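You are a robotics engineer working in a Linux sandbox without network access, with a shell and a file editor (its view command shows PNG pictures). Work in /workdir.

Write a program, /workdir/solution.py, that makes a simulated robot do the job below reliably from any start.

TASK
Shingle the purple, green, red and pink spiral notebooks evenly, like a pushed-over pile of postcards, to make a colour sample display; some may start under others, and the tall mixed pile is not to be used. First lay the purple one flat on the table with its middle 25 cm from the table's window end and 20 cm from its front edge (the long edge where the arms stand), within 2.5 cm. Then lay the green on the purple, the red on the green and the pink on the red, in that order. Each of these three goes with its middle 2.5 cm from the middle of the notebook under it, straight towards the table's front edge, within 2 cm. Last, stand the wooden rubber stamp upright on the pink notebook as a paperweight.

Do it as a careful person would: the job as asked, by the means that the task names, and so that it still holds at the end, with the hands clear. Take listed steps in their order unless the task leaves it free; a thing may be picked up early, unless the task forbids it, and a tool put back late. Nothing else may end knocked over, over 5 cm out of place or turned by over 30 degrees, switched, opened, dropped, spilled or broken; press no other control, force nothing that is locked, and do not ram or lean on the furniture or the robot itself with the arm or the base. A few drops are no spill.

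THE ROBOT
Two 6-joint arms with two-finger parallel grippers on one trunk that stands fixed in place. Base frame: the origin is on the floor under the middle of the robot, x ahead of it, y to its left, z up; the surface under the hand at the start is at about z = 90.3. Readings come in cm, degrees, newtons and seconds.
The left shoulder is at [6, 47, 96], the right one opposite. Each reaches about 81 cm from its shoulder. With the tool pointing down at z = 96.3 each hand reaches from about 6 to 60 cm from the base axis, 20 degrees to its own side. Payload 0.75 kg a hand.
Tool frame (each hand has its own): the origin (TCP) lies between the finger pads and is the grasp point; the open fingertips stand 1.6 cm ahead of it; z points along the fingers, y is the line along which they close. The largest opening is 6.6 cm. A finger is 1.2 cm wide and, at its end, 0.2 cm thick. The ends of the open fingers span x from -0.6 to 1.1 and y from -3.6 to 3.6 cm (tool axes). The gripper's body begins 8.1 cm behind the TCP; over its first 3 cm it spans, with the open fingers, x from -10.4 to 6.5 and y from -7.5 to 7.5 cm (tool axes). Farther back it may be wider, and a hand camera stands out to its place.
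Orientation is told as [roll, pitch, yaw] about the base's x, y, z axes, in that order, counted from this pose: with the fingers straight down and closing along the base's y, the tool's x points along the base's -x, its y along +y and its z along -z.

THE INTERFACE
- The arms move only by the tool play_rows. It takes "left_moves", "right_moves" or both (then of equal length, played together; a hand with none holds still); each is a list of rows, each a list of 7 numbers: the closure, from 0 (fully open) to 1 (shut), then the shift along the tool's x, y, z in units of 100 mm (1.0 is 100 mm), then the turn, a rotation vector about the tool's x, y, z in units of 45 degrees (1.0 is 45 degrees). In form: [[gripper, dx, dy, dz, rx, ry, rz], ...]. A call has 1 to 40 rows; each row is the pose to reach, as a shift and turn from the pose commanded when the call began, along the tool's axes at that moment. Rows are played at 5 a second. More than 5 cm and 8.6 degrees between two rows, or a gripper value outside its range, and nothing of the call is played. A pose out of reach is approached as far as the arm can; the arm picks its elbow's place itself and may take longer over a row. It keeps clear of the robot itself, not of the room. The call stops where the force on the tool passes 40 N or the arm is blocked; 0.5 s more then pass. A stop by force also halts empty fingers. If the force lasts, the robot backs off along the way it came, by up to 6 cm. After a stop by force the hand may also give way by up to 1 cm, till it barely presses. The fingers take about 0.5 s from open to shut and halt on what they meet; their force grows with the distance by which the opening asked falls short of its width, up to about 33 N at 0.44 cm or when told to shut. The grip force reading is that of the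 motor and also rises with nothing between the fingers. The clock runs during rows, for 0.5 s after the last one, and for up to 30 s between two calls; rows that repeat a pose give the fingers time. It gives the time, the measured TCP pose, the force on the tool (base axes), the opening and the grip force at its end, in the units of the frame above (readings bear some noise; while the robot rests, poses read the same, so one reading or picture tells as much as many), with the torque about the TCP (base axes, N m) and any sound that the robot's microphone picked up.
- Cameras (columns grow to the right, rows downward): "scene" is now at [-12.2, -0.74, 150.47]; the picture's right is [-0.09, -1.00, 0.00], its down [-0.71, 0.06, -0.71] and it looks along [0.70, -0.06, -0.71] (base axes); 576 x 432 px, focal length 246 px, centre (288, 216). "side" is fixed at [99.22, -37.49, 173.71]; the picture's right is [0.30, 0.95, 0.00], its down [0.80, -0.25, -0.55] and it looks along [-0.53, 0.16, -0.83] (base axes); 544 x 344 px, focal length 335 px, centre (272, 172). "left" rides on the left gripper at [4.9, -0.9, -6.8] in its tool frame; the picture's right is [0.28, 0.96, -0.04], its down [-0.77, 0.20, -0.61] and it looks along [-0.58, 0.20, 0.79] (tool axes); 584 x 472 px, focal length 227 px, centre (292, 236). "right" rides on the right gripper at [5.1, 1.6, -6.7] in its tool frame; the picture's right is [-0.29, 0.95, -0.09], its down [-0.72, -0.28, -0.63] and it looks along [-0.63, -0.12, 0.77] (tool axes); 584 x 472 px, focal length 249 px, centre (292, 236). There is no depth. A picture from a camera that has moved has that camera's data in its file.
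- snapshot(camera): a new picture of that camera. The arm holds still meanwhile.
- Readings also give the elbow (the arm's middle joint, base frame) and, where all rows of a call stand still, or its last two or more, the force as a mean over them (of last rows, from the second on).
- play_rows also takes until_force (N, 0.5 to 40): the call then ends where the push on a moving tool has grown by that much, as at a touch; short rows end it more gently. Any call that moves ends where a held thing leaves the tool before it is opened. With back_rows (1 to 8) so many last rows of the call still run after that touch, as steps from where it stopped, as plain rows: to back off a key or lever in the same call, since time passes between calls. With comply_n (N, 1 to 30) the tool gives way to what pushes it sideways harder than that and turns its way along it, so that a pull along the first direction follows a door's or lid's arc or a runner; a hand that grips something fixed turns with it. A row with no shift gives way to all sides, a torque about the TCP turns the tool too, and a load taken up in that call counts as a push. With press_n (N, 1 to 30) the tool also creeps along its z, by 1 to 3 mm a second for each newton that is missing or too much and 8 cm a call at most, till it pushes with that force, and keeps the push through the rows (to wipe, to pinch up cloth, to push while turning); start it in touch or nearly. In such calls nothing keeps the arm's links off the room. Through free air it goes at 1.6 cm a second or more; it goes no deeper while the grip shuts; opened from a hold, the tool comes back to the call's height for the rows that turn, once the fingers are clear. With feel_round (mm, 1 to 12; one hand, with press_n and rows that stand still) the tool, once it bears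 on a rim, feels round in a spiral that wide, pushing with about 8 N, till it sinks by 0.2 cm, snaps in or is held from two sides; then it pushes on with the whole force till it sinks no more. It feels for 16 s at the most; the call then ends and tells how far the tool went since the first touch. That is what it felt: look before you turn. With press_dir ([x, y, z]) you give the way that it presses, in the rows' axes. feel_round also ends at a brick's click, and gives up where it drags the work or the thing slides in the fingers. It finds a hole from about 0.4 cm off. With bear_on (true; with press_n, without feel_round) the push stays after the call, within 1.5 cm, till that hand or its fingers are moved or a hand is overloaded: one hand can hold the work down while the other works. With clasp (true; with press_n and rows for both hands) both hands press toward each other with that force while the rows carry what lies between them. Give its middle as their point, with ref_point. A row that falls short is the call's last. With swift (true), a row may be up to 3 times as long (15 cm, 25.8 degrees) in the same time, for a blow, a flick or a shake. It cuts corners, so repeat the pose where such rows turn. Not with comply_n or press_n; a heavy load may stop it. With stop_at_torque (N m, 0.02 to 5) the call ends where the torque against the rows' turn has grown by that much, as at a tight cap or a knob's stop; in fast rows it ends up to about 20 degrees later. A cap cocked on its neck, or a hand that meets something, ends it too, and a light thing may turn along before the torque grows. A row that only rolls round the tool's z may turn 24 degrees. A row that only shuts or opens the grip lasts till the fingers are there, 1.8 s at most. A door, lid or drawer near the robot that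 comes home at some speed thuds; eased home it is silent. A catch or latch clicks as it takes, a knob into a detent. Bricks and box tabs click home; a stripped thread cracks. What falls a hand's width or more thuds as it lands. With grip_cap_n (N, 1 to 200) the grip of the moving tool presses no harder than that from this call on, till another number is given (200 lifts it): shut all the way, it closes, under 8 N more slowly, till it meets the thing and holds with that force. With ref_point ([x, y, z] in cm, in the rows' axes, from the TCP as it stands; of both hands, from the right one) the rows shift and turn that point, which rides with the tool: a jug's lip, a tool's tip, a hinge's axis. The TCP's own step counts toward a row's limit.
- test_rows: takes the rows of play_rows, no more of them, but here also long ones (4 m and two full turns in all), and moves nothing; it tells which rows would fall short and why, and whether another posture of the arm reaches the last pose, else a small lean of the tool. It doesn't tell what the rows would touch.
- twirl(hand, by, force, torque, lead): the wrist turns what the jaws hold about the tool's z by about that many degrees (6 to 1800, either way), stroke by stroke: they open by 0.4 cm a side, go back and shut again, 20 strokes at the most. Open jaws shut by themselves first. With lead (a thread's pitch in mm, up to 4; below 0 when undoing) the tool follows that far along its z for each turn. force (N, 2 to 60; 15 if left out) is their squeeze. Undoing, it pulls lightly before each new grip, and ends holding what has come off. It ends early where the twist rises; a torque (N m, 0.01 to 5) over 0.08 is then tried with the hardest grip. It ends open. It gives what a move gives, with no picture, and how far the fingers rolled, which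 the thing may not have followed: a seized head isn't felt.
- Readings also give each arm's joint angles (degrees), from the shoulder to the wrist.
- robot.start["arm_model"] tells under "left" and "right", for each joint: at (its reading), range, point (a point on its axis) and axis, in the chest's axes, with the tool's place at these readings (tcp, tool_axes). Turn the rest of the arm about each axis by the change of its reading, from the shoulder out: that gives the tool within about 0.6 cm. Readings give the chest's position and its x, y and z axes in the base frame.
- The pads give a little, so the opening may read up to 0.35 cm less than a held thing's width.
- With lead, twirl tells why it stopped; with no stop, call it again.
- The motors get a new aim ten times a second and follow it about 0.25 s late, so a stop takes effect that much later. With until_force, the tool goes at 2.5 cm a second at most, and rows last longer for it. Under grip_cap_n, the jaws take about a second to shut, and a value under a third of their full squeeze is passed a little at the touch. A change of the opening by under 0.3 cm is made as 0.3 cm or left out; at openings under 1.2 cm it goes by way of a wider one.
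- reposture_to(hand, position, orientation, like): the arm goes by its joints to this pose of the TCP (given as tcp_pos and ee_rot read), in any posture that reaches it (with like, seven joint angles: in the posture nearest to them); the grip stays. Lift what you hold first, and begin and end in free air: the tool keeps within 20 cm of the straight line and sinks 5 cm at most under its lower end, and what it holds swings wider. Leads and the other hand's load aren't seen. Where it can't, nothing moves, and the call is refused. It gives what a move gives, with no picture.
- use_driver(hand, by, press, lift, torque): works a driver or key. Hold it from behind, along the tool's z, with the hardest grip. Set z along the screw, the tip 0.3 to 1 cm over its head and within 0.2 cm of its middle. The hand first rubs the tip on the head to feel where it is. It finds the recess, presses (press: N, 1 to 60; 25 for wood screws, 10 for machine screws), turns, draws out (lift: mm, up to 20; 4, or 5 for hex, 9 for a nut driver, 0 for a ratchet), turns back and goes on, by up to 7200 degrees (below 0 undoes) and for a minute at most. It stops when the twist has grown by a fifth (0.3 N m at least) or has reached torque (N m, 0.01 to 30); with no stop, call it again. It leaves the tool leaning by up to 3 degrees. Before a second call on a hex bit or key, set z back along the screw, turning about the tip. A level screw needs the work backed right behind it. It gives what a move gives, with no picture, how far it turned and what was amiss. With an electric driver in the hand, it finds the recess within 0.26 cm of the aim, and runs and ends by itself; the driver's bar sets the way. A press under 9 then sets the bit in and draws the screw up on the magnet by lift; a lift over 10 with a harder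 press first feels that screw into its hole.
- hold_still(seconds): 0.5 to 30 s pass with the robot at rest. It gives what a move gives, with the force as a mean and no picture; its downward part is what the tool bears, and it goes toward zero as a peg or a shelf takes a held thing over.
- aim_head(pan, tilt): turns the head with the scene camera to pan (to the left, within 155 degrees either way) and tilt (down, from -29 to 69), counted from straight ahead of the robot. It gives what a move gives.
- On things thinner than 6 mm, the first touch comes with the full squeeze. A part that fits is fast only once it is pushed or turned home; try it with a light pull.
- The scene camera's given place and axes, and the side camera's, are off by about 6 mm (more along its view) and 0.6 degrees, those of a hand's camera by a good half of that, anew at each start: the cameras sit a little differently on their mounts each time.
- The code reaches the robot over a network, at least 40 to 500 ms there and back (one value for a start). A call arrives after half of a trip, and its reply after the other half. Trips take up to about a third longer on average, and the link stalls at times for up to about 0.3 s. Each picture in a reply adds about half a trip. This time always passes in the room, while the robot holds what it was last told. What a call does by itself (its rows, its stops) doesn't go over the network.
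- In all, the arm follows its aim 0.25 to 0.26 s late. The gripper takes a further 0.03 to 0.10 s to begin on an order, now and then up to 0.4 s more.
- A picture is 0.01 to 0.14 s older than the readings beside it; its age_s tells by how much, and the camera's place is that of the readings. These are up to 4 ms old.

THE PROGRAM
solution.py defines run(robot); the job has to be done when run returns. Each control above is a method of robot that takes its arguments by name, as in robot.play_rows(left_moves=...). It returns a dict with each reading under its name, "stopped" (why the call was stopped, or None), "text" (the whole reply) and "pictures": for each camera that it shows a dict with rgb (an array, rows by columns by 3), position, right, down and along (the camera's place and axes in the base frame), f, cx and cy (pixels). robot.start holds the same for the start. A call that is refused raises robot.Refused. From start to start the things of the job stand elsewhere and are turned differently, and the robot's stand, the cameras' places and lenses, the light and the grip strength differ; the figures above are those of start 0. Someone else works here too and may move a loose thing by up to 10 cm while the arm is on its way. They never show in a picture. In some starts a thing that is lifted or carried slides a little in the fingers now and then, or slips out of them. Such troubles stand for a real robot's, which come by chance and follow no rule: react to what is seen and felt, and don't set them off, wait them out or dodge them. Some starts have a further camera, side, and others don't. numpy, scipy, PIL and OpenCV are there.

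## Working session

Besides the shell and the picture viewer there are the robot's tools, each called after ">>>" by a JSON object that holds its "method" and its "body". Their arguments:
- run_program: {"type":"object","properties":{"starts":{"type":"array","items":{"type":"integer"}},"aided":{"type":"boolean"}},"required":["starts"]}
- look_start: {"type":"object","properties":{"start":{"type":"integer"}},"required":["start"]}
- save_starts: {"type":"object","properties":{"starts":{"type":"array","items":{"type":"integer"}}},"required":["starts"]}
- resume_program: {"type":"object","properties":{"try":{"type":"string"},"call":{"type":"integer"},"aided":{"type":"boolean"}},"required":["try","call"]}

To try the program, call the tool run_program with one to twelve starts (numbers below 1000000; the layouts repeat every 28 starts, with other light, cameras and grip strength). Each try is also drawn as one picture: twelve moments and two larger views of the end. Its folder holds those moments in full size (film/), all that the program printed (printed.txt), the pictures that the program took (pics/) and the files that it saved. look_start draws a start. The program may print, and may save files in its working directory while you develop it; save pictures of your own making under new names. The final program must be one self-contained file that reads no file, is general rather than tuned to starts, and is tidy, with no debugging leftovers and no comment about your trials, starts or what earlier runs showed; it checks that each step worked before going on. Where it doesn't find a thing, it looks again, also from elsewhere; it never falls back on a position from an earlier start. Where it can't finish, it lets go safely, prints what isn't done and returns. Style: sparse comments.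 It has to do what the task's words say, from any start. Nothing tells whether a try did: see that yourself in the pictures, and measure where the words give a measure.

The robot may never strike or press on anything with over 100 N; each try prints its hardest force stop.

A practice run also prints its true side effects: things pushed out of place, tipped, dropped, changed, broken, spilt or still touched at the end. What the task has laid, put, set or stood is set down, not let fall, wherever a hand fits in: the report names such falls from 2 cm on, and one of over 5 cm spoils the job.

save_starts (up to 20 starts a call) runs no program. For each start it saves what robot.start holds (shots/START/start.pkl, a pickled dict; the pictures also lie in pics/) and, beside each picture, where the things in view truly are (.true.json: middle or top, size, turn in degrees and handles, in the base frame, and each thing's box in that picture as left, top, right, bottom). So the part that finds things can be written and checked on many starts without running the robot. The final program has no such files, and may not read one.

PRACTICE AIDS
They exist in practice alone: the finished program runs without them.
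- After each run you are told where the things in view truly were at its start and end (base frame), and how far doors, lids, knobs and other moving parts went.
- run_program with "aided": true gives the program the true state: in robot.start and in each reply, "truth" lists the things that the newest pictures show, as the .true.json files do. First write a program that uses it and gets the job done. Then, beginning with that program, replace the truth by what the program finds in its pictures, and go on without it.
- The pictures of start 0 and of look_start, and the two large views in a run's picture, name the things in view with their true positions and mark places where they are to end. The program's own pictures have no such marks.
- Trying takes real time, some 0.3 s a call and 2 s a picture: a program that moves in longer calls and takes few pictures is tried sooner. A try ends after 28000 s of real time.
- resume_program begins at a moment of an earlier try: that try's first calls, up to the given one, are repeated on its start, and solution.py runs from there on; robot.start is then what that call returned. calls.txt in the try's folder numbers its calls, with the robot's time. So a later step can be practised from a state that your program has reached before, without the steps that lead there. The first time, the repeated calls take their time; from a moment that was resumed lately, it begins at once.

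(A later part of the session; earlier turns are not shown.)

```bash
cd /workdir/dev; cat p2.py; cat e6.py; cat lg.sh; cat build.py
```

```text
from p1 import *  #DEV


def tool_axes(tilt, yaw, roll=0.0):
    """Fingers tilted below the horizon; the jaws close sideways at roll 0, up and down at 90."""
    return turn(yaw * Z) @ turn((tilt - 90) * Y) @ DOWN @ turn(roll * Z)


@dataclass(frozen=True, eq=False)
class Pose:
    position: np.ndarray
    axes: np.ndarray
    opening: float = OPEN

    @property
    def tip(self):
        return self.position + self.axes @ FINGERTIP

    def shifted(self, by, **changes):
        return replace(self, position=self.position + by, **changes)

    def steps_to(self, goal, pace):
        shift, swing = goal.position - self.position, turn_of(goal.axes @ self.axes.T)
        spread = goal.opening - self.opening
        count = int(max(norm(shift) / pace, norm(swing) / 8.0, abs(spread) / 2 / pace)) + 1
        return [Pose(self.position + s * shift, turn(s * swing) @ self.axes, self.opening + s * spread)
                for s in np.arange(1, count + 1) / count]

    def row_to(self, goal):
        shift = self.axes.T @ (goal.position - self.position)
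        closure = np.clip(1 - goal.opening / OPEN, 0, 1)
        return np.r_[closure, shift / 10, turn_of(self.axes.T @ goal.axes) / 45].tolist()


class Bias:
    """Kalman estimate of how an arm misreads its pose: joint offsets, a shift and a turn."""

    def __init__(self, model):
        self.model = model
        self.errors = np.zeros(13)
        self.doubt = np.diag(np.repeat([2.0, 0.5], [7, 6]) ** 2)

    def influence(self, angles):
        """How each error shifts and turns the tool at these joint angles, in the base frame."""
        points, axes = np.array([*self.model["point"], self.model["tcp"]]), np.array(self.model["axis"])
        for joint, change in enumerate(np.subtract(angles, self.model["at"])):
            swing = turn(change * axes[joint]).T
            points[joint:] = points[joint] + (points[joint:] - points[joint]) @ swing
            axes[joint:] = axes[joint:] @ swing
        shifts = np.radians(np.cross(axes, points[-1] - points[:-1]))
        return np.hstack([np.vstack([shifts.T, axes.T]), np.eye(6)])

    def at(self, angles):
        shift, swing = np.split(self.influence(angles) @ self.errors, 2)
        return shift, turn(swing)

    def update(self, angles, surprise):
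        influence = self.influence(angles)
        self.doubt += np.diag(np.repeat([0.0, 0.18], [7, 6]) ** 2)
        noise = np.diag(np.repeat([0.05, 0.2], 3) ** 2)
        gain = self.doubt @ influence.T @ np.linalg.inv(influence @ self.doubt @ influence.T + noise)
        self.errors += gain @ surprise
        self.doubt -= gain @ influence @ self.doubt


@dataclass
class Room:
    """What is known of the room: the table frame's origin and axes, and the drift of the hues."""
    table: tuple = (ROUGH_HEIGHT * Z, np.eye(3))
    drift: float = 0.0


class Arm:
    """An arm that is moved by true poses in the table frame."""

    def __init__(self, robot, name, room):
        self.robot, self.name, self.room = robot, name, room
        self.side = 1 if name == "left" else -1
        self.reply = robot.start
        self.model = robot.start["arm_model"][name]
        self.bias = Bias(self.model)
        self.aim = replace(self.reading, opening=OPEN)
        self.mount = Camera.of(robot.start["pictures"][name]).within(self.aim.position, self.aim.axes)
        self.true_mount = None

    @property
    def angles(self):
        return self.reply[f"{self.name}_joint angles"]

    @property
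    def reading(self):
        position, angles, opening = (self.reply[f"{self.name}_{key}"] for key in ("tcp_pos", "ee_rot", "opening"))
        axes = Rotation.from_euler("xyz", angles, degrees=True).as_matrix() @ DOWN
        return Pose(np.array(position, float), axes, opening)

    @property
    def pose(self):
        (origin, axes), (shift, swing), reading = self.room.table, self.bias.at(self.angles), self.reading
        return Pose(axes.T @ (reading.position + shift - origin), axes.T @ swing @ reading.axes, reading.opening)

    @property
    def shoulder(self):
        origin, axes = self.room.table
        return axes.T @ (np.add(self.robot.start["chest position"], self.model["point"][1]) - origin)

    @property
    def rest(self):
        return Pose(self.shoulder + [22.0, -5.0 * self.side, 16.0], tool_axes(80, 0.0))

    @property
    def parked(self):
        return norm(self.pose.position - self.rest.position) < 5

    @property
    def holding(self):
        return self.aim.opening < 0.1 and self.reading.opening > 0.3

    def as_read(self, pose):
        (origin, axes), (shift, swing) = self.room.table, self.bias.at(self.angles)
        return Pose(origin + axes @ pose.position - shift, swing.T @ axes @ pose.axes, pose.opening)

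    def stretch(self, pose):
        return norm(pose.position - WRIST * pose.axes[:, 2] - self.shoulder)

    def bearing(self, point):
        x, y, _ = point - self.shoulder
        return np.degrees(np.arctan2(y, x))

    def pointing(self, place, tilt, opening=0.0, point=FINGERTIP):
        """This point of the tool at this place, with the fingers leaning away from the shoulder."""
        axes = tool_axes(tilt, self.bearing(place))
        return Pose(place - axes @ point, axes, opening)

    def overlooking(self, place, tilt):
        return self.pointing(place, tilt, OPEN, 16 * Z)

    def steepest(self, tilt, *places):
        while tilt > 30 and max(self.stretch(self.pointing(place, tilt)) for place in places) > 57.5:
            tilt -= 5
        return tilt

    def pinching(self, tip, tilt, yaw, opening):
        """One finger above the other, the lower one's tip at this place."""
        axes = tool_axes(tilt, yaw, 90 * self.side)
        half_gap = self.side * max(opening, THICK) / 2 * Y
        return Pose(tip + axes @ (half_gap - FINGERTIP), axes, opening)

    def move(self, *poses, pace=4.0, pause=0, **options):
        path = [self.aim]
        for pose in poses:
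            path += path[-1].steps_to(self.as_read(pose), pace)
        path = path[1:] + path[-1:] * pause
        while path:
            part, path = path[:40], path[40:]
            rows = [self.aim.row_to(pose) for pose in part]
            self.reply = self.robot.play_rows(**{f"{self.name}_moves": rows}, **options)
            self.aim = part[-1]
            if self.reply["stopped"] or "out of reach" in self.reply["text"]:
                self.resync()
                raise Trouble(f"the {self.name} arm stopped: {self.reply['stopped'] or 'out of reach'}")

    def resync(self):
        self.aim = replace(self.reading, opening=self.aim.opening)

    def settle(self, *poses, within=0.2, **options):
        """Move, then take out what the soft joints leave short of the last pose."""
        self.move(*poses, **options)
        goal = poses[-1]
        for _ in range(4):
            self.resync()
            if norm(goal.tip - self.pose.tip) < within and norm(turn_of(goal.axes @ self.pose.axes.T)) < 7 * within:
                break
            self.move(goal)
        if norm(goal.tip - self.pose.tip) > within + 1:
            raise Trouble(f"the {self.name} arm falls short")

    def creep(self, start, goal, pace=0.5):
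        """Follow a line closely: each short step takes out what the last one left."""
        for pose in start.steps_to(goal, pace):
            self.resync()
            self.move(pose, pace=1.5)

    def press(self, *poses, **options):
        down = self.aim.axes.T @ -Z
        self.move(*poses, press_n=3, press_dir=down.tolist(), **options)

    def touch_down(self, pose, pause):
        """Feel down from this pose until the fingertips press lightly."""
        self.settle(pose.shifted(0.5 * Z), within=0.4, pace=2.5)
        self.press(pose, pause=pause)
        state(self, "pressed")  #DEV

    def drag(self, pose):
        self.press(pose, pace=1.0)
        state(self, "dragged")  #DEV
        self.move(pose.shifted(3.5 * Z), pace=1.0)
        self.resync()

    def camera_at(self, pose):
        return (self.true_mount or self.mount).carried(pose.position, pose.axes)

    def look(self):
        picture = self.robot.snapshot(camera=self.name)["pictures"][self.name]
        view = View(picture["rgb"], self.camera_at(self.pose), self.room.drift)
        if self.true_mount is None and self.reading.opening > OPEN - 0.2:
            self.true_mount = mount_by_fingers(view, self.mount)
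            note("mount", self.name, *mount_by_fingers.info)  #DEV
            view.camera = self.camera_at(self.pose)
        return view

    def sight(self, book, vantage):
        """The error of the arm's pose, by a look at a notebook whose place is known."""
        self.settle(vantage, within=0.7)
        view = self.look()
        error = error_by_book(view, self.pose, book)
        note("align", self.name, book.colour, *error_by_book.info[:2], "drift", view.drift - self.room.drift)  #DEV
        draw(view, error_by_book.info[3].project(error_by_book.info[2]))  #DEV
        if error is None or norm(error[:3]) > 4.5:
            raise Lost(f"the {book.colour} notebook is not where it was")
        return error

    def correct(self, error):
        self.bias.update(self.angles, (error.reshape(2, 3) @ self.room.table[1].T).ravel())
        note("  bias", self.bias.at(self.angles)[0], turn_of(self.bias.at(self.angles)[1]), self.angles)  #DEV

    def park(self):
        if not self.parked:
            pose = replace(self.pose, opening=self.aim.opening)
            way = turn(self.bearing(pose.position) * Z) @ [-0.6, 0, 1] if self.stretch(pose) > 45 else Z
            self.move(pose.shifted(max(0.0, 16 - pose.position[2]) * way), self.rest, pace=4.8)

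    def let_go(self):
        self.resync()
        pose = replace(self.pose, opening=OPEN)
        self.move(pose, pace=0.6)
        self.move(pose.shifted(-6 * pose.axes[:, 2]), pace=1.5)

    def withdraw(self):
        """Set down whatever is still held and back away."""
        if self.holding:
            self.press(replace(self.pose, opening=0.0), pause=20)
            self.let_go()
        elif not self.parked:
            pose = self.pose
            self.move(pose.shifted(-6 * pose.axes[:, 2], opening=self.aim.opening), pace=1.5)
        self.park()


# practice only: lay each notebook far off and askew once
MOST_STEPS, MOST_SETBACKS = 80, 12
_carry, _check = Job.carry, check_unmoved
_done, _cried = {}, set()
def _stand_ins(book, yaw, top, swing):
    ahead = turn(yaw * Z) @ X
    offset = book.spot_near(book.top - 6 * ahead, 1.4) + (LENGTH / 2 - 1.4) * ahead - book.top
    return replace(book, top=book.top + offset, heading=yaw), replace(book, top=top + turn(swing * Z) @ offset, heading=yaw + swing)
def _bad(job, book, goal):
    if book.colour in _done or goal.top[0] < 8 or book.colour not in VICTIMS:
        return _carry(job, book, goal)
    seed = int(abs(sum(job.robot.start['left_tcp_pos'])) * 100) + ORDER.index(book.colour) + SALT
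    rnd = np.random.RandomState(seed); _done[book.colour] = 1
    top = goal.top + turn(rnd.uniform(0, 360) * Z) @ X * rnd.uniform(4, 10)
    top[0] = np.clip(top[0], 8, 23)
    want = rnd.choice([-1, 1]) * rnd.uniform(15, 80)
    piled = book.top[2] > 1.2
    arm = job.arm_for(book.top); pinch = Pinch(arm, 1.4)
    if abs(want) > 40 and not piled:
        y = -np.sign(want) * 20
        before, after = _stand_ins(book, y, np.array([2.7, *book.top[1:]]), -2 * y)
        job.approach(arm, book, pinch.vantage(book, y)); pinch.take(before)
        arm.move(*(pinch.clearing(p, 3.4, 12) for p in (before, after)), pace=1.0); pinch.put_back(after); arm.park()
        book = job.locate(job.look(), book.colour)
    arm = job.carrier = job.arm_for(book.top, top); pinch = Pinch(arm, 1.4)
    rest = np.clip((want - book.skew) / 2, -22, 22)
    y0, y1 = (0 if piled else -rest), (np.clip(2 * rest, -35, 35) if piled else rest)
    for _ in range(12):
        before, after = _stand_ins(book, y0, top, y1 - y0)
        if arm.stretch(pinch.pose(before, 0, 12)) > 58.5: y0 += 4 * -arm.side
        if arm.stretch(pinch.pose(after, 5, 25)) > 58.5: y1 += 4 * -arm.side
    job.approach(arm, book, pinch.vantage(book, y0)); pinch.take(before)
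    h = max(goal.top[2], 1.6) + 1.5
    arm.settle(pinch.clearing(before, h, 10), within=0.6, pace=1.5)
    arm.move(pinch.clearing(after, h + 1, 22), pace=1.5)
    job.beneath.pop(book.colour, None)
    if job.laid: job.beneath[book.colour] = job.laid[-1].colour
    level = top[2] - THICK
    arm.settle(pinch.clearing(after, level + 1.2, 25), pace=1.0, within=0.4)
    low = pinch.pose(after, max(level + 0.8, 1.8), 45, OPEN)
    arm.move(pinch.clearing(after, level + 0.8, 25, 1.6), low, pace=0.35)
    arm.move(low.shifted(-4 * after.ahead), pace=0.5); arm.move(low.shifted(-6 * after.ahead + 4 * Z))
    note("TWIST vandal", book.colour, top, book.skew + y1 - y0)
Job.carry = _bad
def check_unmoved(view, book):
    held = any(SPY[-1].log[-2][2].get(n + "_opening", 9) < 3.5 for n in ("left", "right"))
    if CRY and held and book.colour not in _cried:
        _cried.add(book.colour); raise Lost("practice")
    _check(view, book)
#!/bin/bash
# lg.sh rundir-prefix [from] [to] [extra regex]
for d in /workdir/runs/$1*; do echo "== $(basename $d)"; grep -E "truth|PART|SWUNG|TROUBLE|LOST|SOUND|STOPPED|TWIST${4:+|$4}" $d/notes.txt | awk -v f=${2:-0} -v t=${3:-9999} '$1>=f && $1<=t' | tr -s ' ' | sed -E 's/^([0-9]+) [0-9]+s (truth )?/\1 /; s/\[ /[/g; s/ \]/]/g; s/ t0//g; s/ F \[.*\] open/ o/; s/ \[[01]\.[0-9]* [01]\.[0-9]* [01]\.[0-9]* [01]\.[0-9 .]*\] err.*//; s/([0-9]\.[0-9])[0-9]/\1/g; s/PART (.)[a-z]* \[[^]]*\] [^ ]*/PART\1/; s/SWUNG (.).* o/SWUNG\1 /' | cut -c1-130 | paste -sd'|'; done
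import sys,re
dev=len(sys.argv)>1
s=''
for f in ('p1','p2','p3'):
    for l in open(f'/workdir/dev/{f}.py'):
        if re.match(r'from p\d import',l): continue
        if l.rstrip().endswith('#DEV') and not dev: continue
        s+=l
if dev: s+=open('/workdir/dev/spy.py').read()
for f in sys.argv[2:]: s+=open(f).read()
open('/workdir/solution.py','w').write(s)
compile(s,'solution.py','exec');print(len(s.splitlines()),'lines')
```

```bash
cd /workdir/dev; cat p1.py
```

```text
"""Shingle four spiral notebooks and stand the rubber stamp on top.

The notebooks are wider than the jaws, so each is slid over the table's front edge,
pinched by its faces and let down on the display from the lower finger.

Lengths are in cm and angles in degrees. The table frame has its origin on the top at the
front corner of the window end, x away from the front edge, y to the left and z up.
"""
from contextlib import suppress
from dataclasses import dataclass, replace
from functools import cached_property
from itertools import takewhile

import cv2
import numpy as np
from scipy import ndimage
from scipy.optimize import least_squares
from scipy.spatial.transform import Rotation

X, Y, Z = np.eye(3)

ORDER = ("purple", "green", "red", "pink")
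LENGTH, WIDTH, THICK = 12.4, 8.0, 0.8
FIRST_PLACE = np.array([20.0, -25.0, THICK])
SHINGLE_STEP = np.array([-2.5, 0.0, THICK])
BRINK = 2.6
MOST_STEPS, MOST_SETBACKS = 50, 9

COVER = (-6.0, 6.0, 3.7)
LABEL = (-4.65, -2.58, 2.33)
HUES = {"purple": (258, 335), "violet": (258, 304), "pink": (308, 344), "red": (344, 373),
        "green": (105, 178), "wood": (15, 46)}
USUAL_HUE = {"pink": 332.5, "red": 353.5}
ROUGH_HEIGHT, TABLE_THICK = 90.0, 2.2
BOOK_AREA, STAMP_AREA, CELL = (-10.0, 56.0, -62.0, 8.0), (1.5, 56.0, -62.0, -1.5), 0.34

KNOB_HEIGHT, KNOB_RADIUS = 6.3, 1.42
NECK_HEIGHT, NECK_RADIUS = 3.9, 0.62

DOWN = np.diag([-1.0, 1.0, -1.0])
FINGERTIP = np.array([0.3, 0.0, 1.6])
WRIST, SAG = 20.0, 0.3
OPEN = 6.6
FINGER = np.array([[[0.83, 3.42, 1.6], [1.46, 4.68, -1.4]], [[-0.12, 3.27, 1.6], [0.76, 3.27, 1.6]],
                   [[-1.15, 3.55, -1.3], [-0.12, 3.27, 1.6]]])
FINGER_EDGES = np.concatenate([FINGER, FINGER[:, ::-1] * [1, -1, 1]])


class Trouble(Exception):
    """A step did not work out."""


class Lost(Trouble):
    """A thing is not where it was."""


def turn(vector):
    return Rotation.from_rotvec(vector, degrees=True).as_matrix()


def turn_of(matrix):
    return Rotation.from_matrix(matrix).as_rotvec(degrees=True)


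def norm(vector):
    return float(np.linalg.norm(vector))


def wrap(angle, period=360.0):
    return (angle + period / 2) % period - period / 2


def square(middle, half):
    return middle[0] - half, middle[0] + half, middle[1] - half, middle[1] + half


def grid(area, height, cell):
    x, y = np.mgrid[area[0]:area[1]:cell, area[2]:area[3]:cell]
    return np.dstack([x, y, np.full_like(x, height)])


def peak(points, score):
    return points.reshape(-1, 3)[score.argmax()]


def box_edges(near, far, half):
    corners = np.array([[far, half, 0], [far, -half, 0], [near, -half, 0], [near, half, 0]])
    return np.stack([corners, np.roll(corners, -1, axis=0)], axis=1)


@dataclass(frozen=True, eq=False)
class Camera:
    position: np.ndarray
    axes: np.ndarray
    focal: float
    centre: np.ndarray

    @classmethod
    def of(cls, picture):
        axes = np.column_stack([picture["right"], picture["down"], picture["along"]])
        centre = np.array([picture["cx"], picture["cy"]]) - 0.5
        return cls(np.array(picture["position"], float), axes, picture["f"], centre)

    def within(self, origin, axes):
        return replace(self, position=axes.T @ (self.position - origin), axes=axes.T @ self.axes)

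    def carried(self, origin, axes):
        return replace(self, position=origin + axes @ self.position, axes=axes @ self.axes)

    def project(self, points):
        local = (points - self.position) @ self.axes
        return local[..., :2] / np.maximum(local[..., 2:], 0.5) * self.focal + self.centre

    def sample(self, image, points):
        return cv2.remap(image, self.project(points).astype(np.float32), None, cv2.INTER_LINEAR)

    def behind(self, point, height):
        """The point at this height on the same line of sight."""
        ray = point - self.position
        return point + ray * (height - point[..., 2:]) / ray[..., 2:]


class View:
    """A picture with its camera in the table frame; drift is how far the light shifts the reddish hues."""

    def __init__(self, rgb, camera, drift=0.0):
        self.rgb = cv2.GaussianBlur(np.asarray(rgb, np.float32), (0, 0), 0.6)
        self.camera, self.drift = camera, drift

    @cached_property
    def white(self):
        table = self.camera.sample(self.rgb, grid((1, 66, -66, -1), 0.0, 0.5)).reshape(-1, 3)
        table = table[table.min(axis=1) > np.maximum(0.55 * table.max(axis=1), 25)]
        if len(table) < 50:
            return np.percentile(self.rgb, 85, axis=(0, 1)).astype(np.float32) + 1
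        table = table[table[:, 1] > 0.6 * np.percentile(table[:, 1], 80)]
        unclipped = table[table.max(axis=1) < 250]
        if len(unclipped) > 0.03 * len(table):
            table = unclipped
        return np.median(table, axis=0)

    @cached_property
    def brightness(self):
        return (self.rgb / self.white).max(axis=2)

    @cached_property
    def paleness(self):
        saturation = self.hue_and_chroma[1] / (self.brightness + 0.01)
        return np.clip((0.4 - saturation) / 0.2, 0, 1)

    @cached_property
    def hue_and_chroma(self):
        balanced = self.rgb / self.white
        # Burnt-out parts of the table have lost the colour cast.
        chroma = np.minimum(np.ptp(balanced, axis=2), 2 * np.ptp(self.rgb, axis=2) / self.white.mean())
        return cv2.cvtColor(balanced, cv2.COLOR_RGB2HSV)[..., 0], chroma

    def drift_by(self, book):
        """The drift as this notebook shows it."""
        if book.colour not in USUAL_HUE:
            return self.drift
        hue, chroma = self.hue_and_chroma
        corners = self.camera.project(book.edges()[:4, 0]).astype(np.int32)
        inside = cv2.fillConvexPoly(np.zeros_like(hue), corners, 1.0)
        drifts = wrap(hue[inside * chroma > 0.25] - USUAL_HUE[book.colour])
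        drifts = drifts[abs(drifts - self.drift) < 15]
        return float(np.median(drifts)) if len(drifts) > 50 else self.drift

    def tint(self, colour):
        hue, chroma = self.hue_and_chroma
        low, high = HUES[colour]
        drift = 0.0 if colour in ("green", "wood") else self.drift
        outside = np.abs(wrap(hue - drift - (low + high) / 2)) - (high - low) / 2
        return np.clip(0.5 - outside / 6, 0, 1) * chroma

    def mask(self, colour):
        return np.clip((self.tint(colour) - 0.07) / 0.12, 0, 1)


def normals_of(segments):
    along = segments[:, 1] - segments[:, 0]
    return along[:, ::-1] * [1, -1] / (np.linalg.norm(along, axis=1, keepdims=True) + 1e-9)


def find_steps(image, segments, reach, least, count):
    """Where the image falls most steeply across each segment, and whether it falls enough."""
    along = np.linspace(0.1, 0.9, count)[:, None]
    bases = segments[:, None, 0] * (1 - along) + segments[:, None, 1] * along
    across = np.arange(-1.5 * reach - 2, 1.5 * reach + 2.1, 0.25)
    lines = bases[:, :, None] + across[:, None] * normals_of(segments)[:, None, None]
    values = ndimage.map_coordinates(image, [lines[..., 1], lines[..., 0]], order=1, mode="nearest")
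    blur = 4 * max(0.8, reach / 6)
    fall = -2.5 * blur * ndimage.gaussian_filter1d(values, blur, order=1, mode="nearest")
    fall[..., np.abs(across) > reach] = 0
    best = fall.argmax(axis=2)
    points = np.take_along_axis(lines, best[..., None, None], axis=2)[:, :, 0]
    inside = ((points > 3) & (points < np.array(image.shape[::-1]) - 4)).all(axis=2)
    return points, inside & (fall.max(axis=2) > least) & (np.abs(across[best]) < reach - 0.2)


def fit_edges(outline, spread, stages, count=20, guess=0.0):
    """Fit the parameters of outline(), which gives pixel segments, to edges in images.

    Returns the parameters and the share of each segment that lies on an edge.
    """
    spread = np.array(spread, float)
    found = np.zeros(len(spread)) + guess

    def gaps(parameters):
        segments = outline(parameters)
        return np.einsum("ijk,ik->ij", points - segments[:, None, 0], normals_of(segments))

    for image, reach, least in stages:
        points, seen = find_steps(image, outline(found), reach, least, count)
        scale = max(0.5, reach / 6)
        found = least_squares(lambda p: np.append(gaps(p)[seen] / scale, p / spread), found,
                              loss="cauchy", x_scale=spread, max_nfev=25).x
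    return found, (seen & (np.abs(gaps(found)) < 1.2)).mean(axis=1)


@dataclass(frozen=True, eq=False)
class Book:
    """A notebook: the middle of its cover, and the heading from its label to its other end."""
    colour: str
    top: np.ndarray
    heading: float
    labelled: bool
    slope: float = 0.0

    @property
    def skew(self):
        return wrap(self.heading, 180.0)

    @property
    def ahead(self):
        return turn(self.skew * Z) @ X

    @property
    def near_edge(self):
        return self.top - self.ahead * LENGTH / 2

    @property
    def brink(self):
        """How near the front edge the middle must lie for a finger to get underneath."""
        return np.interp(abs(self.skew), [65, 90], [BRINK, 1.2])

    @property
    def axes(self):
        return turn(self.slope * Y) @ turn(self.heading * Z)

    def edges(self):
        boxes = [box_edges(*COVER)] + [box_edges(*LABEL)[:, ::-1]] * self.labelled
        return self.top + np.concatenate(boxes) @ self.axes.T

    def shifted(self, by, heading=0.0):
        return replace(self, top=self.top + by, heading=self.heading + heading)

    def squared_at(self, top):
        return self.shifted(top - self.top, -self.skew)

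    def gap_to(self, other):
        """The gap between the two notebooks, seen from above; below zero where they overlap."""
        sides = np.vstack([self.axes.T[:2], other.axes.T[:2]])
        reach = (abs(sides @ self.axes) + abs(sides @ other.axes)) @ [LENGTH / 2, WIDTH / 2, 0]
        return (abs((self.top - other.top) @ sides.T) - reach).max(axis=-1)

    def spot_near(self, point, inset):
        half = np.array([LENGTH / 2 - inset, WIDTH / 2 - inset, 0])
        return self.top + self.axes @ np.clip((point - self.top) @ self.axes, -half, half)

    def beyond_rim(self, points):
        local = abs((points - self.top) @ self.axes)
        return np.maximum(local[..., 0] - LENGTH / 2, local[..., 1] - WIDTH / 2)


def find_table(picture, height):
    """Origin and axes of the table frame in the base frame for a top at this height, or None."""
    camera = Camera.of(picture)
    grey = cv2.GaussianBlur(np.asarray(picture["rgb"], np.float32).mean(axis=2), (0, 0), 0.6)
    points = grid((5.0, 95.0, -45.0, 65.0), height, 0.5)
    grey = np.minimum(grey / np.float32(np.percentile(camera.sample(grey, points), 85) + 1e-3), 0.7)

    def corner(yaw):
        top = camera.sample(grey, points @ turn(yaw * Z).T)
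        ahead = ndimage.gaussian_filter1d(top, 1.5, axis=0, order=1)
        aside = -ndimage.gaussian_filter1d(top, 1.5, axis=1, order=1)
        score = np.minimum(ndimage.uniform_filter1d(ahead, 81, axis=1, origin=40, mode="constant"),
                           ndimage.uniform_filter1d(aside, 61, axis=0, origin=-30, mode="constant"))
        return score.max(), yaw, turn(yaw * Z) @ (peak(points, score) + 1.5 * X)

    _, yaw, origin = max((corner(yaw) for yaw in np.arange(-20.0, 20.1, 1.0)), key=lambda c: c[0])
    # The head looks at the front face, so the outline there is the underside's edge.
    edges = np.array([[[0, -60, -TABLE_THICK], [0, 0, -TABLE_THICK]], [[0, 0, 0], [55, 0, 0]]])

    def frame(p):
        return origin + [p[0], p[1], 0], turn((yaw + p[2]) * Z)

    def outline(p):
        return camera.within(*frame(p)).project(np.stack([edges[0], edges[1] @ turn(p[3] * Z)]))

    found, share = fit_edges(outline, (3, 3, 3, 2), [(grey, 6, 0.1), (grey, 3, 0.1)], count=50)
    return frame(found) if share.min() > 0.35 else None


PATTERN_GRID = grid((-8.5, 8.51, -8.5, 8.51), 0.0, CELL)


def cover_pattern(heading):
    """Weights over a notebook's plain half, labelled half, label and surroundings."""
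    along, across, _ = np.moveaxis(PATTERN_GRID @ turn(heading * Z), 2, 0)

    def inside(box, margin=0.0):
        return (along > box[0] - margin) & (along < box[1] + margin) & (abs(across) < box[2] + margin)

    cover = inside(COVER) & ~inside(LABEL, 0.2)
    parts = cover & (along > 0), cover & (along < -1), inside(LABEL, -0.2), inside(COVER, 1.0) & ~inside(COVER)
    return [(part / part.sum()).astype(np.float32) for part in parts]


def mean_under(image, weights):
    return cv2.filter2D(image, -1, weights, borderType=cv2.BORDER_CONSTANT)


def find_book(view, colour, height):
    """The notebook of this colour if most of its cover shows, else None."""
    points = grid(BOOK_AREA, height, CELL)
    own, violet = (view.camera.sample(view.mask(name), points) for name in (colour, "violet"))
    pale = view.camera.sample(view.paleness, points)
    # The purple cover is half violet and half nearly pink.
    near_half = 0.2 * own + 0.8 * violet if colour == "purple" else own - violet
    foreign = own + 8 * violet if colour == "pink" else own
    best, book = 0.58, None
    find_book.score = 0  #DEV
    for heading in range(0, 360, 9):
        far, near, label, around = cover_pattern(heading)
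        blank, stained = mean_under(pale, label), mean_under((1 - own) * (1 - pale), label)
        filled = 0.4 * mean_under(own, far) + 0.6 * mean_under(near_half, near)
        score = filled * (0.9 + 0.1 * blank - 0.3 * stained) - 0.3 * mean_under(foreign, around)
        find_book.score = max(find_book.score, score.max())  #DEV
        if score.max() > best:
            labelled = bool(blank.flat[score.argmax()] > 0.5)
            find_book.blank = blank.flat[score.argmax()]  #DEV
            best, book = score.max(), Book(colour, peak(points, score), float(heading), labelled)
    return book and track_book(view, book)


def track_book(view, book):
    """The notebook's place in the head's view, from a near guess; None if it is not there."""
    def outline(p):
        moved = book.shifted([p[0], p[1], 0], p[2])
        return view.camera.project(moved.top + (1 + p[3]) * (moved.edges() - moved.top))

    tint, spread = view.tint(book.colour), (2, 2, 10, 0.01)
    found, _ = fit_edges(lambda p: outline(p)[:4], spread, [(tint, 7, 0.05), (tint, 4, 0.05)])
    found, share = fit_edges(outline, spread, [(tint, 3.5, 0.05), (tint, 2.5, 0.05)], guess=found)
    track_book.share = share  #DEV
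    fits = max(share.mean(), share[:4].mean()) > 0.45 and abs(found[3]) < 0.2
    return book.shifted([found[0], found[1], 0], found[2]) if fits else None


def lies_there(view, book):
    """Whether an end and a side of the notebook show just where they are expected."""
    _, seen = find_steps(view.tint(book.colour), view.camera.project(book.edges()[:4]), 3, 0.05, 20)
    shares = seen.mean(axis=1)
    return min(shares[0::2].max(), shares[1::2].max()) > 0.4


def refit(view, book, height):
    book = replace(book, top=view.camera.behind(book.top, height))
    return track_book(view, book) or book


def bare_patch(view, colour, upper, others):
    """Middle and width of the widest part that shows of the notebook under this one."""
    cell = 0.2
    points = grid(square(upper.top, 15), upper.top[2], cell)
    beyond = upper.beyond_rim(points)
    tint = view.camera.sample(view.tint(colour), points)
    for book in upper, *others:
        tint *= book.beyond_rim(view.camera.behind(points, book.top[2])) > 0
    bare = tint > np.maximum(0.4 * ndimage.maximum_filter(tint, 15), 0.06)
    depth = ndimage.distance_transform_edt(bare, cell)
    depth[beyond > 1.5 * depth + 1] = 0
    middle = peak(points, ndimage.gaussian_filter(depth, 4))
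    return view.camera.behind(middle, upper.top[2] - THICK), 2 * depth.max()


def guess_piles(view, showing):
    """For each notebook that shows, the hidden one that peeps out from under it."""
    beneath = {}
    for colour in ORDER:
        uppers = [book for book in showing.values() if book.colour not in beneath]
        if uppers and colour not in showing:
            upper = max(uppers, key=lambda book: bare_patch(view, colour, book, showing.values())[1])
            beneath[upper.colour] = colour
    return beneath


def mount_by_fingers(view, mount):
    """A hand camera's true place in the tool frame, from the outline of the open fingers."""
    def shifted(p):
        return replace(mount, position=mount.position + p)

    dark = 1 - np.minimum(view.brightness, 0.7)
    found, share = fit_edges(lambda p: shifted(p).project(FINGER_EDGES), (0.3, 0.3, 0.3),
                             [(dark, reach, 0.08) for reach in (28, 12, 4)], count=12)
    mount_by_fingers.info = found, share  #DEV
    return shifted(found) if min(share[:3].mean(), share[3:].mean()) > 0.6 else None


def error_by_book(view, pose, book):
    """Shift and turn from this pose to the true one, by the hand's view of a known notebook, or None."""
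    view.drift = view.drift_by(book)
    mount = view.camera.within(pose.position, pose.axes)
    edges, spread = book.edges(), (1, 1, 1, 3, 3, 3)
    tint, mask = view.tint(book.colour), view.mask(book.colour)

    def outline(p):
        return mount.carried(pose.position + p[:3], turn(p[3:]) @ pose.axes).project(edges)

    shifts = grid(square((0, 0), 7), 0.0, 0.5).reshape(-1, 1, 3) @ view.camera.axes.T
    far, near, label, around = cover_pattern(book.heading)
    weights = far + near - around - 0.3 * book.labelled * label
    score = view.camera.sample(2 * mask - 1, book.top + PATTERN_GRID.reshape(-1, 3) - shifts) @ weights.ravel()
    stages = [(mask, reach, 0.3) for reach in (30, 16, 7)] + [(tint, reach, 0.06) for reach in (4, 2.5)]
    found, share = fit_edges(outline, spread, stages, guess=np.r_[peak(shifts, score), 0, 0, 0])
    error_by_book.coarse = peak(shifts, score)  #DEV
    error_by_book.info = found, share, edges, mount.carried(pose.position + found[:3], turn(found[3:]) @ pose.axes)  #DEV
    # The spiral may hide one edge.
    return found if np.sort(share)[1:].mean() > 0.65 else None


def handle_edges(foot, eye):
    """The outline of the stamp's neck and knob as seen from this point."""
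    neck, knob = foot + NECK_HEIGHT * Z, foot + KNOB_HEIGHT * Z
    right = np.cross(knob - eye, Z)
    up = np.cross(right, knob - eye)
    right, up = right / norm(right), up / norm(up)
    arc = [knob + KNOB_RADIUS * (np.sin(a) * right + np.cos(a) * up) for a in np.radians(np.linspace(-108, 108, 10))]
    points = np.array([neck - NECK_RADIUS * right, *arc, neck + NECK_RADIUS * right])
    return np.stack([points[:-1], points[1:]], axis=1)


def find_stamp(view, floor=0.0, area=STAMP_AREA, doubt=0.01):
    """The foot of the upright stamp, or None; doubt is how far off the floor's height may be."""
    points, wood = grid(area, floor, 0.25), view.mask("wood")

    def at(height):
        return view.camera.sample(wood, points + height * Z)

    knob = at(KNOB_HEIGHT)
    handle = np.mean([at(height) for height in np.linspace(2.0, KNOB_HEIGHT + 1.0, 8)], axis=0)
    score = handle - 0.4 * (np.roll(knob, 12, axis=1) + np.roll(knob, -12, axis=1) + at(KNOB_HEIGHT + 2.6))
    score = ndimage.gaussian_filter(score, 1.2)
    find_stamp.score = score.max()  #DEV
    if score.max() < 0.5:
        return None
    foot = peak(points, score)
    edges = handle_edges(foot, view.camera.position)
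    size = view.camera.focal / norm(foot + KNOB_HEIGHT * Z - view.camera.position)
    found, share = fit_edges(lambda p: view.camera.project(edges + p), (1.5, 1.5, doubt),
                             [(view.tint("wood"), max(2.5, part * size), 0.04) for part in (0.6, 0.3, 0.1)], count=4)
    find_stamp.info = found, share.mean(), view.camera.project(edges + found)  #DEV
    return foot + found
```

```bash
cd /workdir/dev; ls ../runs | tail -5; ./lg.sh 034_start524 0 9999 'slide' | tr '|' '\n' | cut -c1-150 | head -90
```

```text
032_start519
033_start519
034_start523
034_start524
034_start525
== 034_start524
0 s[12. -38.3 1.1] y0 s[13.5 -38.3 0.3] y0 s[12. -11.3 1.1] y0 s[13.5 -10.9 0.3] y0 r[33. -32.2 3.9] y-60
10 slide purple [14.2 -38.3 1.6] [-2.4 -0. 0.]
19 s[9.3 -38.6 1.1] y0 s[10.9 -38.6 0.3] y0
19 slide purple [11.5 -38.7 1.6] [-2.3 -0.0 0.]
29 s[7. -39.1 1.1] y0 s[8.6 -39.1 0.3] y0
29 slide purple [9.1 -39.1 1.6] [-2.2 -0.0 0.]
39 s[4.6 -39.5 1.1] y0 s[6.8 -39.1 0.3] y0
39 slide purple [6.6 -39.5 1.6] [-2.0 -0.0 0.]
51 s[2.3 -39.8 1.1] y0 s[5. -39.1 0.3] y0
67 TWIST vandal purple [15.4 -26.6 0.8] 34.6
69 s[15.6 -25.9 0.3] y36
69 slide purple [17.7 -26.0 0.8] [-13.1 0.0 0.]
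79 s[2.6 -26.3 0.3] y36
86 SWUNGr  0.7
93 s[3. -26.7 0.3] y1
103 s[4.5 -25.1 5.6] y2 t11
117 s[19.7 -25.2 0.3] y2
117 slide green [7. -39.1 0.8] [-2.4 -0.0 0.]
128 s[2.6 -39.3 0.3] y0
141 s[2.6 -39.3 0.3] y-39
154 TROUBLE the right arm stopped: out of reach
157 s[22.9 -19.8 1.1] y-55
157 PARTT [6.2 4.1 0.]
193 s[18. -25.8 0.3] y-1 s[21.5 -20.5 1.1] y-61
193 slide purple [18.2 -25.8 0.8] [1.7 0.8 0.]
203 s[19.2 -24.8 0.3] y-1 s[22.2 -20.1 1.1] y-54
203 PARTF [6.9 4.9 0.]
203 slide green [25.8 -22.3 1.6] [6.9 4.9 0.]
212 s[25.6 -17.6 0.8] y-54 t8
212 PARTT [2.2 1.9 0.]
237 SOUND ['heard: thud']
242 s[26.7 -16.4 0.3] y-50
242 PARTF [1.9 1.6 0.]
242 slide green [26.1 -14.3 1.6] [1.9 1.6 0.]
251 s[20.6 -23.3 0.3] y-3 s[28. -14.9 0.3] y-43
251 slide purple [20.8 -23.4 0.8] [-0.8 -1.5 0.]
261 s[19.5 -25.1 0.3] y-2
261 slide green [30.2 -15.1 0.8] [-25.6 -6.6 0.]
272 track LOST green [28.2 -15.1 0.8] 316.1
272 TROUBLE the green notebook is not under the fingers
275 s[26. -13.7 0.3] y-43 s[11.1 -11.1 1.1] y0 s[12.5 -10.7 0.3] y0
275 slide green [28.2 -13.8 0.8] [2.8 -0.1 0.]
287 s[28.6 -13.9 0.3] y-42
287 slide green [30.8 -14.1 0.8] [-26.2 -8.2 0.]
294 track LOST green [28.8 -14.1 0.8] 317.0
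294 TROUBLE the green notebook is not under the fingers
297 s[26.2 -12.5 0.3] y-43
297 slide green [28.4 -12.6 0.8] [2.6 -1.3 0.]
305 track LOST green [26.4 -12.6 0.8] 316.3
305 TROUBLE the green notebook is not under the fingers
308 s[24.3 -11.4 0.3] y-42 s[9.5 -10.7 1.1] y4 s[10.9 -10.3 0.3] y4
308 slide green [26.6 -11.5 0.8] [4.4 -0.4 0.]
316 track LOST green [24.6 -11.5 0.8] 317.5
316 TROUBLE the green notebook is not under the fingers
319 s[22.7 -10.4 0.3] y-42 s[8. -10.4 1.1] y8 s[9.2 -9.9 0.3] y8
319 slide green [24.9 -10.5 0.8] [4.1 -1.4 0.]
331 s[26.5 -11.9 0.3] y-41
331 slide green [28.7 -12.0 0.8] [-24.1 -10.9 0.]
339 SOUND ['heard: thud, thud, thud']
342 s[17.3 -30. 0.3] y13 s[2.7 -22.2 0.3] y-34 s[19.6 -4.7 -89.7] y4 s[-4.8 1.6 -89.7] y-33
342 slide green [4.7 -22.1 0.8] [-0.1 9.5 0.]
348 r[33. -32.2 3.9] y-60
352 s[2.8 -12.9 0.3] y-34
352 slide purple [19.5 -30.1 0.8] [-14.9 -0.0 0.]
362 s[2.4 -30.4 0.3] y11
372 s[3.3 -24.9 5.6] y2 t10
386 s[19.8 -25. 0.3] y0
395 SWUNGl  0.7
401 s[2.9 -13.2 0.3] y1
403 TROUBLE the right arm stopped: out of reach
408 TROUBLE the right arm stopped: out of reach
413 TROUBLE the right arm stopped: out of reach
418 TROUBLE the right arm stopped: out of reach
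423 TROUBLE the right arm stopped: out of reach
428 TROUBLE the right arm stopped: out of reach
433 TROUBLE the right arm stopped: out of reach
438 TROUBLE the right arm stopped: out of reach
```

```bash
cd /workdir/dev; ls ../runs/034_start524 | head -20; ls ../runs/034_start524/pics | awk -F_ '$1>=255 && $1<=345' | grep png | paste -sd' '; cat sq.py; grep -nE "^(26[0-9]|27[0-5]) " ../runs/034_start524/notes.txt | cut -c1-200
```

```text
calls.txt
d005.jpg
d008.jpg
d010.jpg
d012.jpg
d015.jpg
d019.jpg
d022.jpg
d025.jpg
d029.jpg
d032.jpg
d035.jpg
d039.jpg
d042.jpg
d047.jpg
d051.jpg
d054.jpg
d069.jpg
d072.jpg
d075.jpg
272_scene.png 277_scene.png 281_scene.png 284_right.png 287_scene.png 291_scene.png 294_left.png 295_scene.png 298_left.png 302_scene.png 305_scene.png 309_left.png 313_scene.png 317_scene.png 320_left.png 324_scene.png 327_scene.png 331_left.png 335_scene.png 338_scene.png 342_left.png
# crops of head pictures: sq.py run start cols scale n...
import sys,cv2,numpy as np,glob
r,s,cols,k=int(sys.argv[1]),sys.argv[2],int(sys.argv[3]),float(sys.argv[4]);box=list(map(int,sys.argv[5].split(',')))
ims=[]
for n in sys.argv[6:]:
    im=cv2.imread(f'/workdir/runs/{r:03d}_start{s}/pics/{int(n):03d}_scene.png')[box[1]:box[3],box[0]:box[2]]
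    im=cv2.resize(im,None,fx=k,fy=k,interpolation=cv2.INTER_CUBIC);cv2.putText(im,n,(3,14),0,.5,(0,0,0),2);ims.append(im)
while len(ims)%cols: ims.append(0*ims[0])
cv2.imwrite('/tmp/a.png',np.vstack([np.hstack(ims[i:i+cols]) for i in range(0,len(ims),cols)]))
157:261 385s    truth s[ 19.5 -25.1   0.3] y-2 t0
158:261 385s locate purple [ 19.72 -25.26   0.8 ] 357.83 [1. 1. 1. 1. 1. 1. 1. 1.] err [ 0.26 -0.11  0.1 ] -0.19
159:261 385s locate green [ 28.26 -15.13   0.8 ] 316.12 [1.   1.   1.   1.   1.   0.95 1.   0.7 ] err [ 0.29 -0.21  0.1 ] -0.9
160:261 385s miss purple [0.28 0.26 0.  ] -2.17
161:261 385s slide green [ 30.26 -15.13   0.8 ] [-25.66  -6.67   0.  ]
162:264 391s mount left [-0.04 -0.09  0.14] [0.5  0.75 1.   0.92 1.   1.  ]
163:264 391s align left green [ 0.98 -2.2  -1.05  6.31 -1.58 -3.44] [1. 1. 1. 1. 1. 1. 1. 1.] drift 0.0
164:265 391s unmoved green [ 28.26 -15.13   0.8 ] 316.12 [1. 1. 1. 1. 1. 1. 1. 1.] err [ 0.29 -0.21  0.1 ] -0.9
165:265 391s   bias [ 0.69 -2.3  -1.05] [ 5.96 -2.38 -3.48] [39.3 19.1  0.  80.8  0.6 40.  -0.5]
166:268 393s align left green [-0.06 -0.03 -0.12  0.03  0.25 -0.19] [1. 1. 1. 1. 1. 1. 1. 1.] drift 0.0
167:268 393s   bias [ 0.67 -2.35 -1.16] [ 6.04 -2.   -3.84] [36.4 13.7  0.  87.8  7.5 36.8 -1.2]
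168:271 398s pressed left tip [ 30.62 -15.43   0.35] F [ 9.2 -6.3  9.8] open 0.0
169:272 398s track LOST green [ 28.26 -15.13   0.8 ] 316.12 [1.  1.  1.  0.2 0.  0.  0.  0. ] err [ 0.08 -0.13  0.1 ] -0.9
170:272 398s TROUBLE the green notebook is not under the fingers
171:275 402s    truth s[ 26.  -13.7   0.3] y-43 t0 s[ 11.1 -11.1   1.1] y0 t0 s[ 12.5 -10.7   0.3] y0 t0
172:275 402s locate purple [ 19.71 -25.25   0.8 ] 357.9 [1. 1. 1. 1. 1. 1. 1. 1.] err [ 0.26 -0.11  0.1 ] -0.12
173:275 402s locate green [ 26.28 -13.86   0.8 ] 317.63 [1.  1.  1.  1.  1.  0.9 1.  0.8] err [ 0.28 -0.2   0.1 ] 0.61
174:275 402s miss purple [0.29 0.25 0.  ] -2.1
175:275 402s slide green [ 28.28 -13.86   0.8 ] [ 2.82 -0.14  0.  ]
```

```bash
cd /workdir/dev; python3 sq.py 34 524 3 2.2 150,100,380,290 295 302 305 327 335 338; ls ../runs/034_start524/pics | awk -F_ '$1>=345 && $1<=385' | grep png | paste -sd' '
```

```text
346_scene.png 349_scene.png 353_left.png 357_scene.png 361_scene.png 364_left.png 368_scene.png 372_scene.png 375_right.png 378_scene.png 382_scene.png 385_right.png
```

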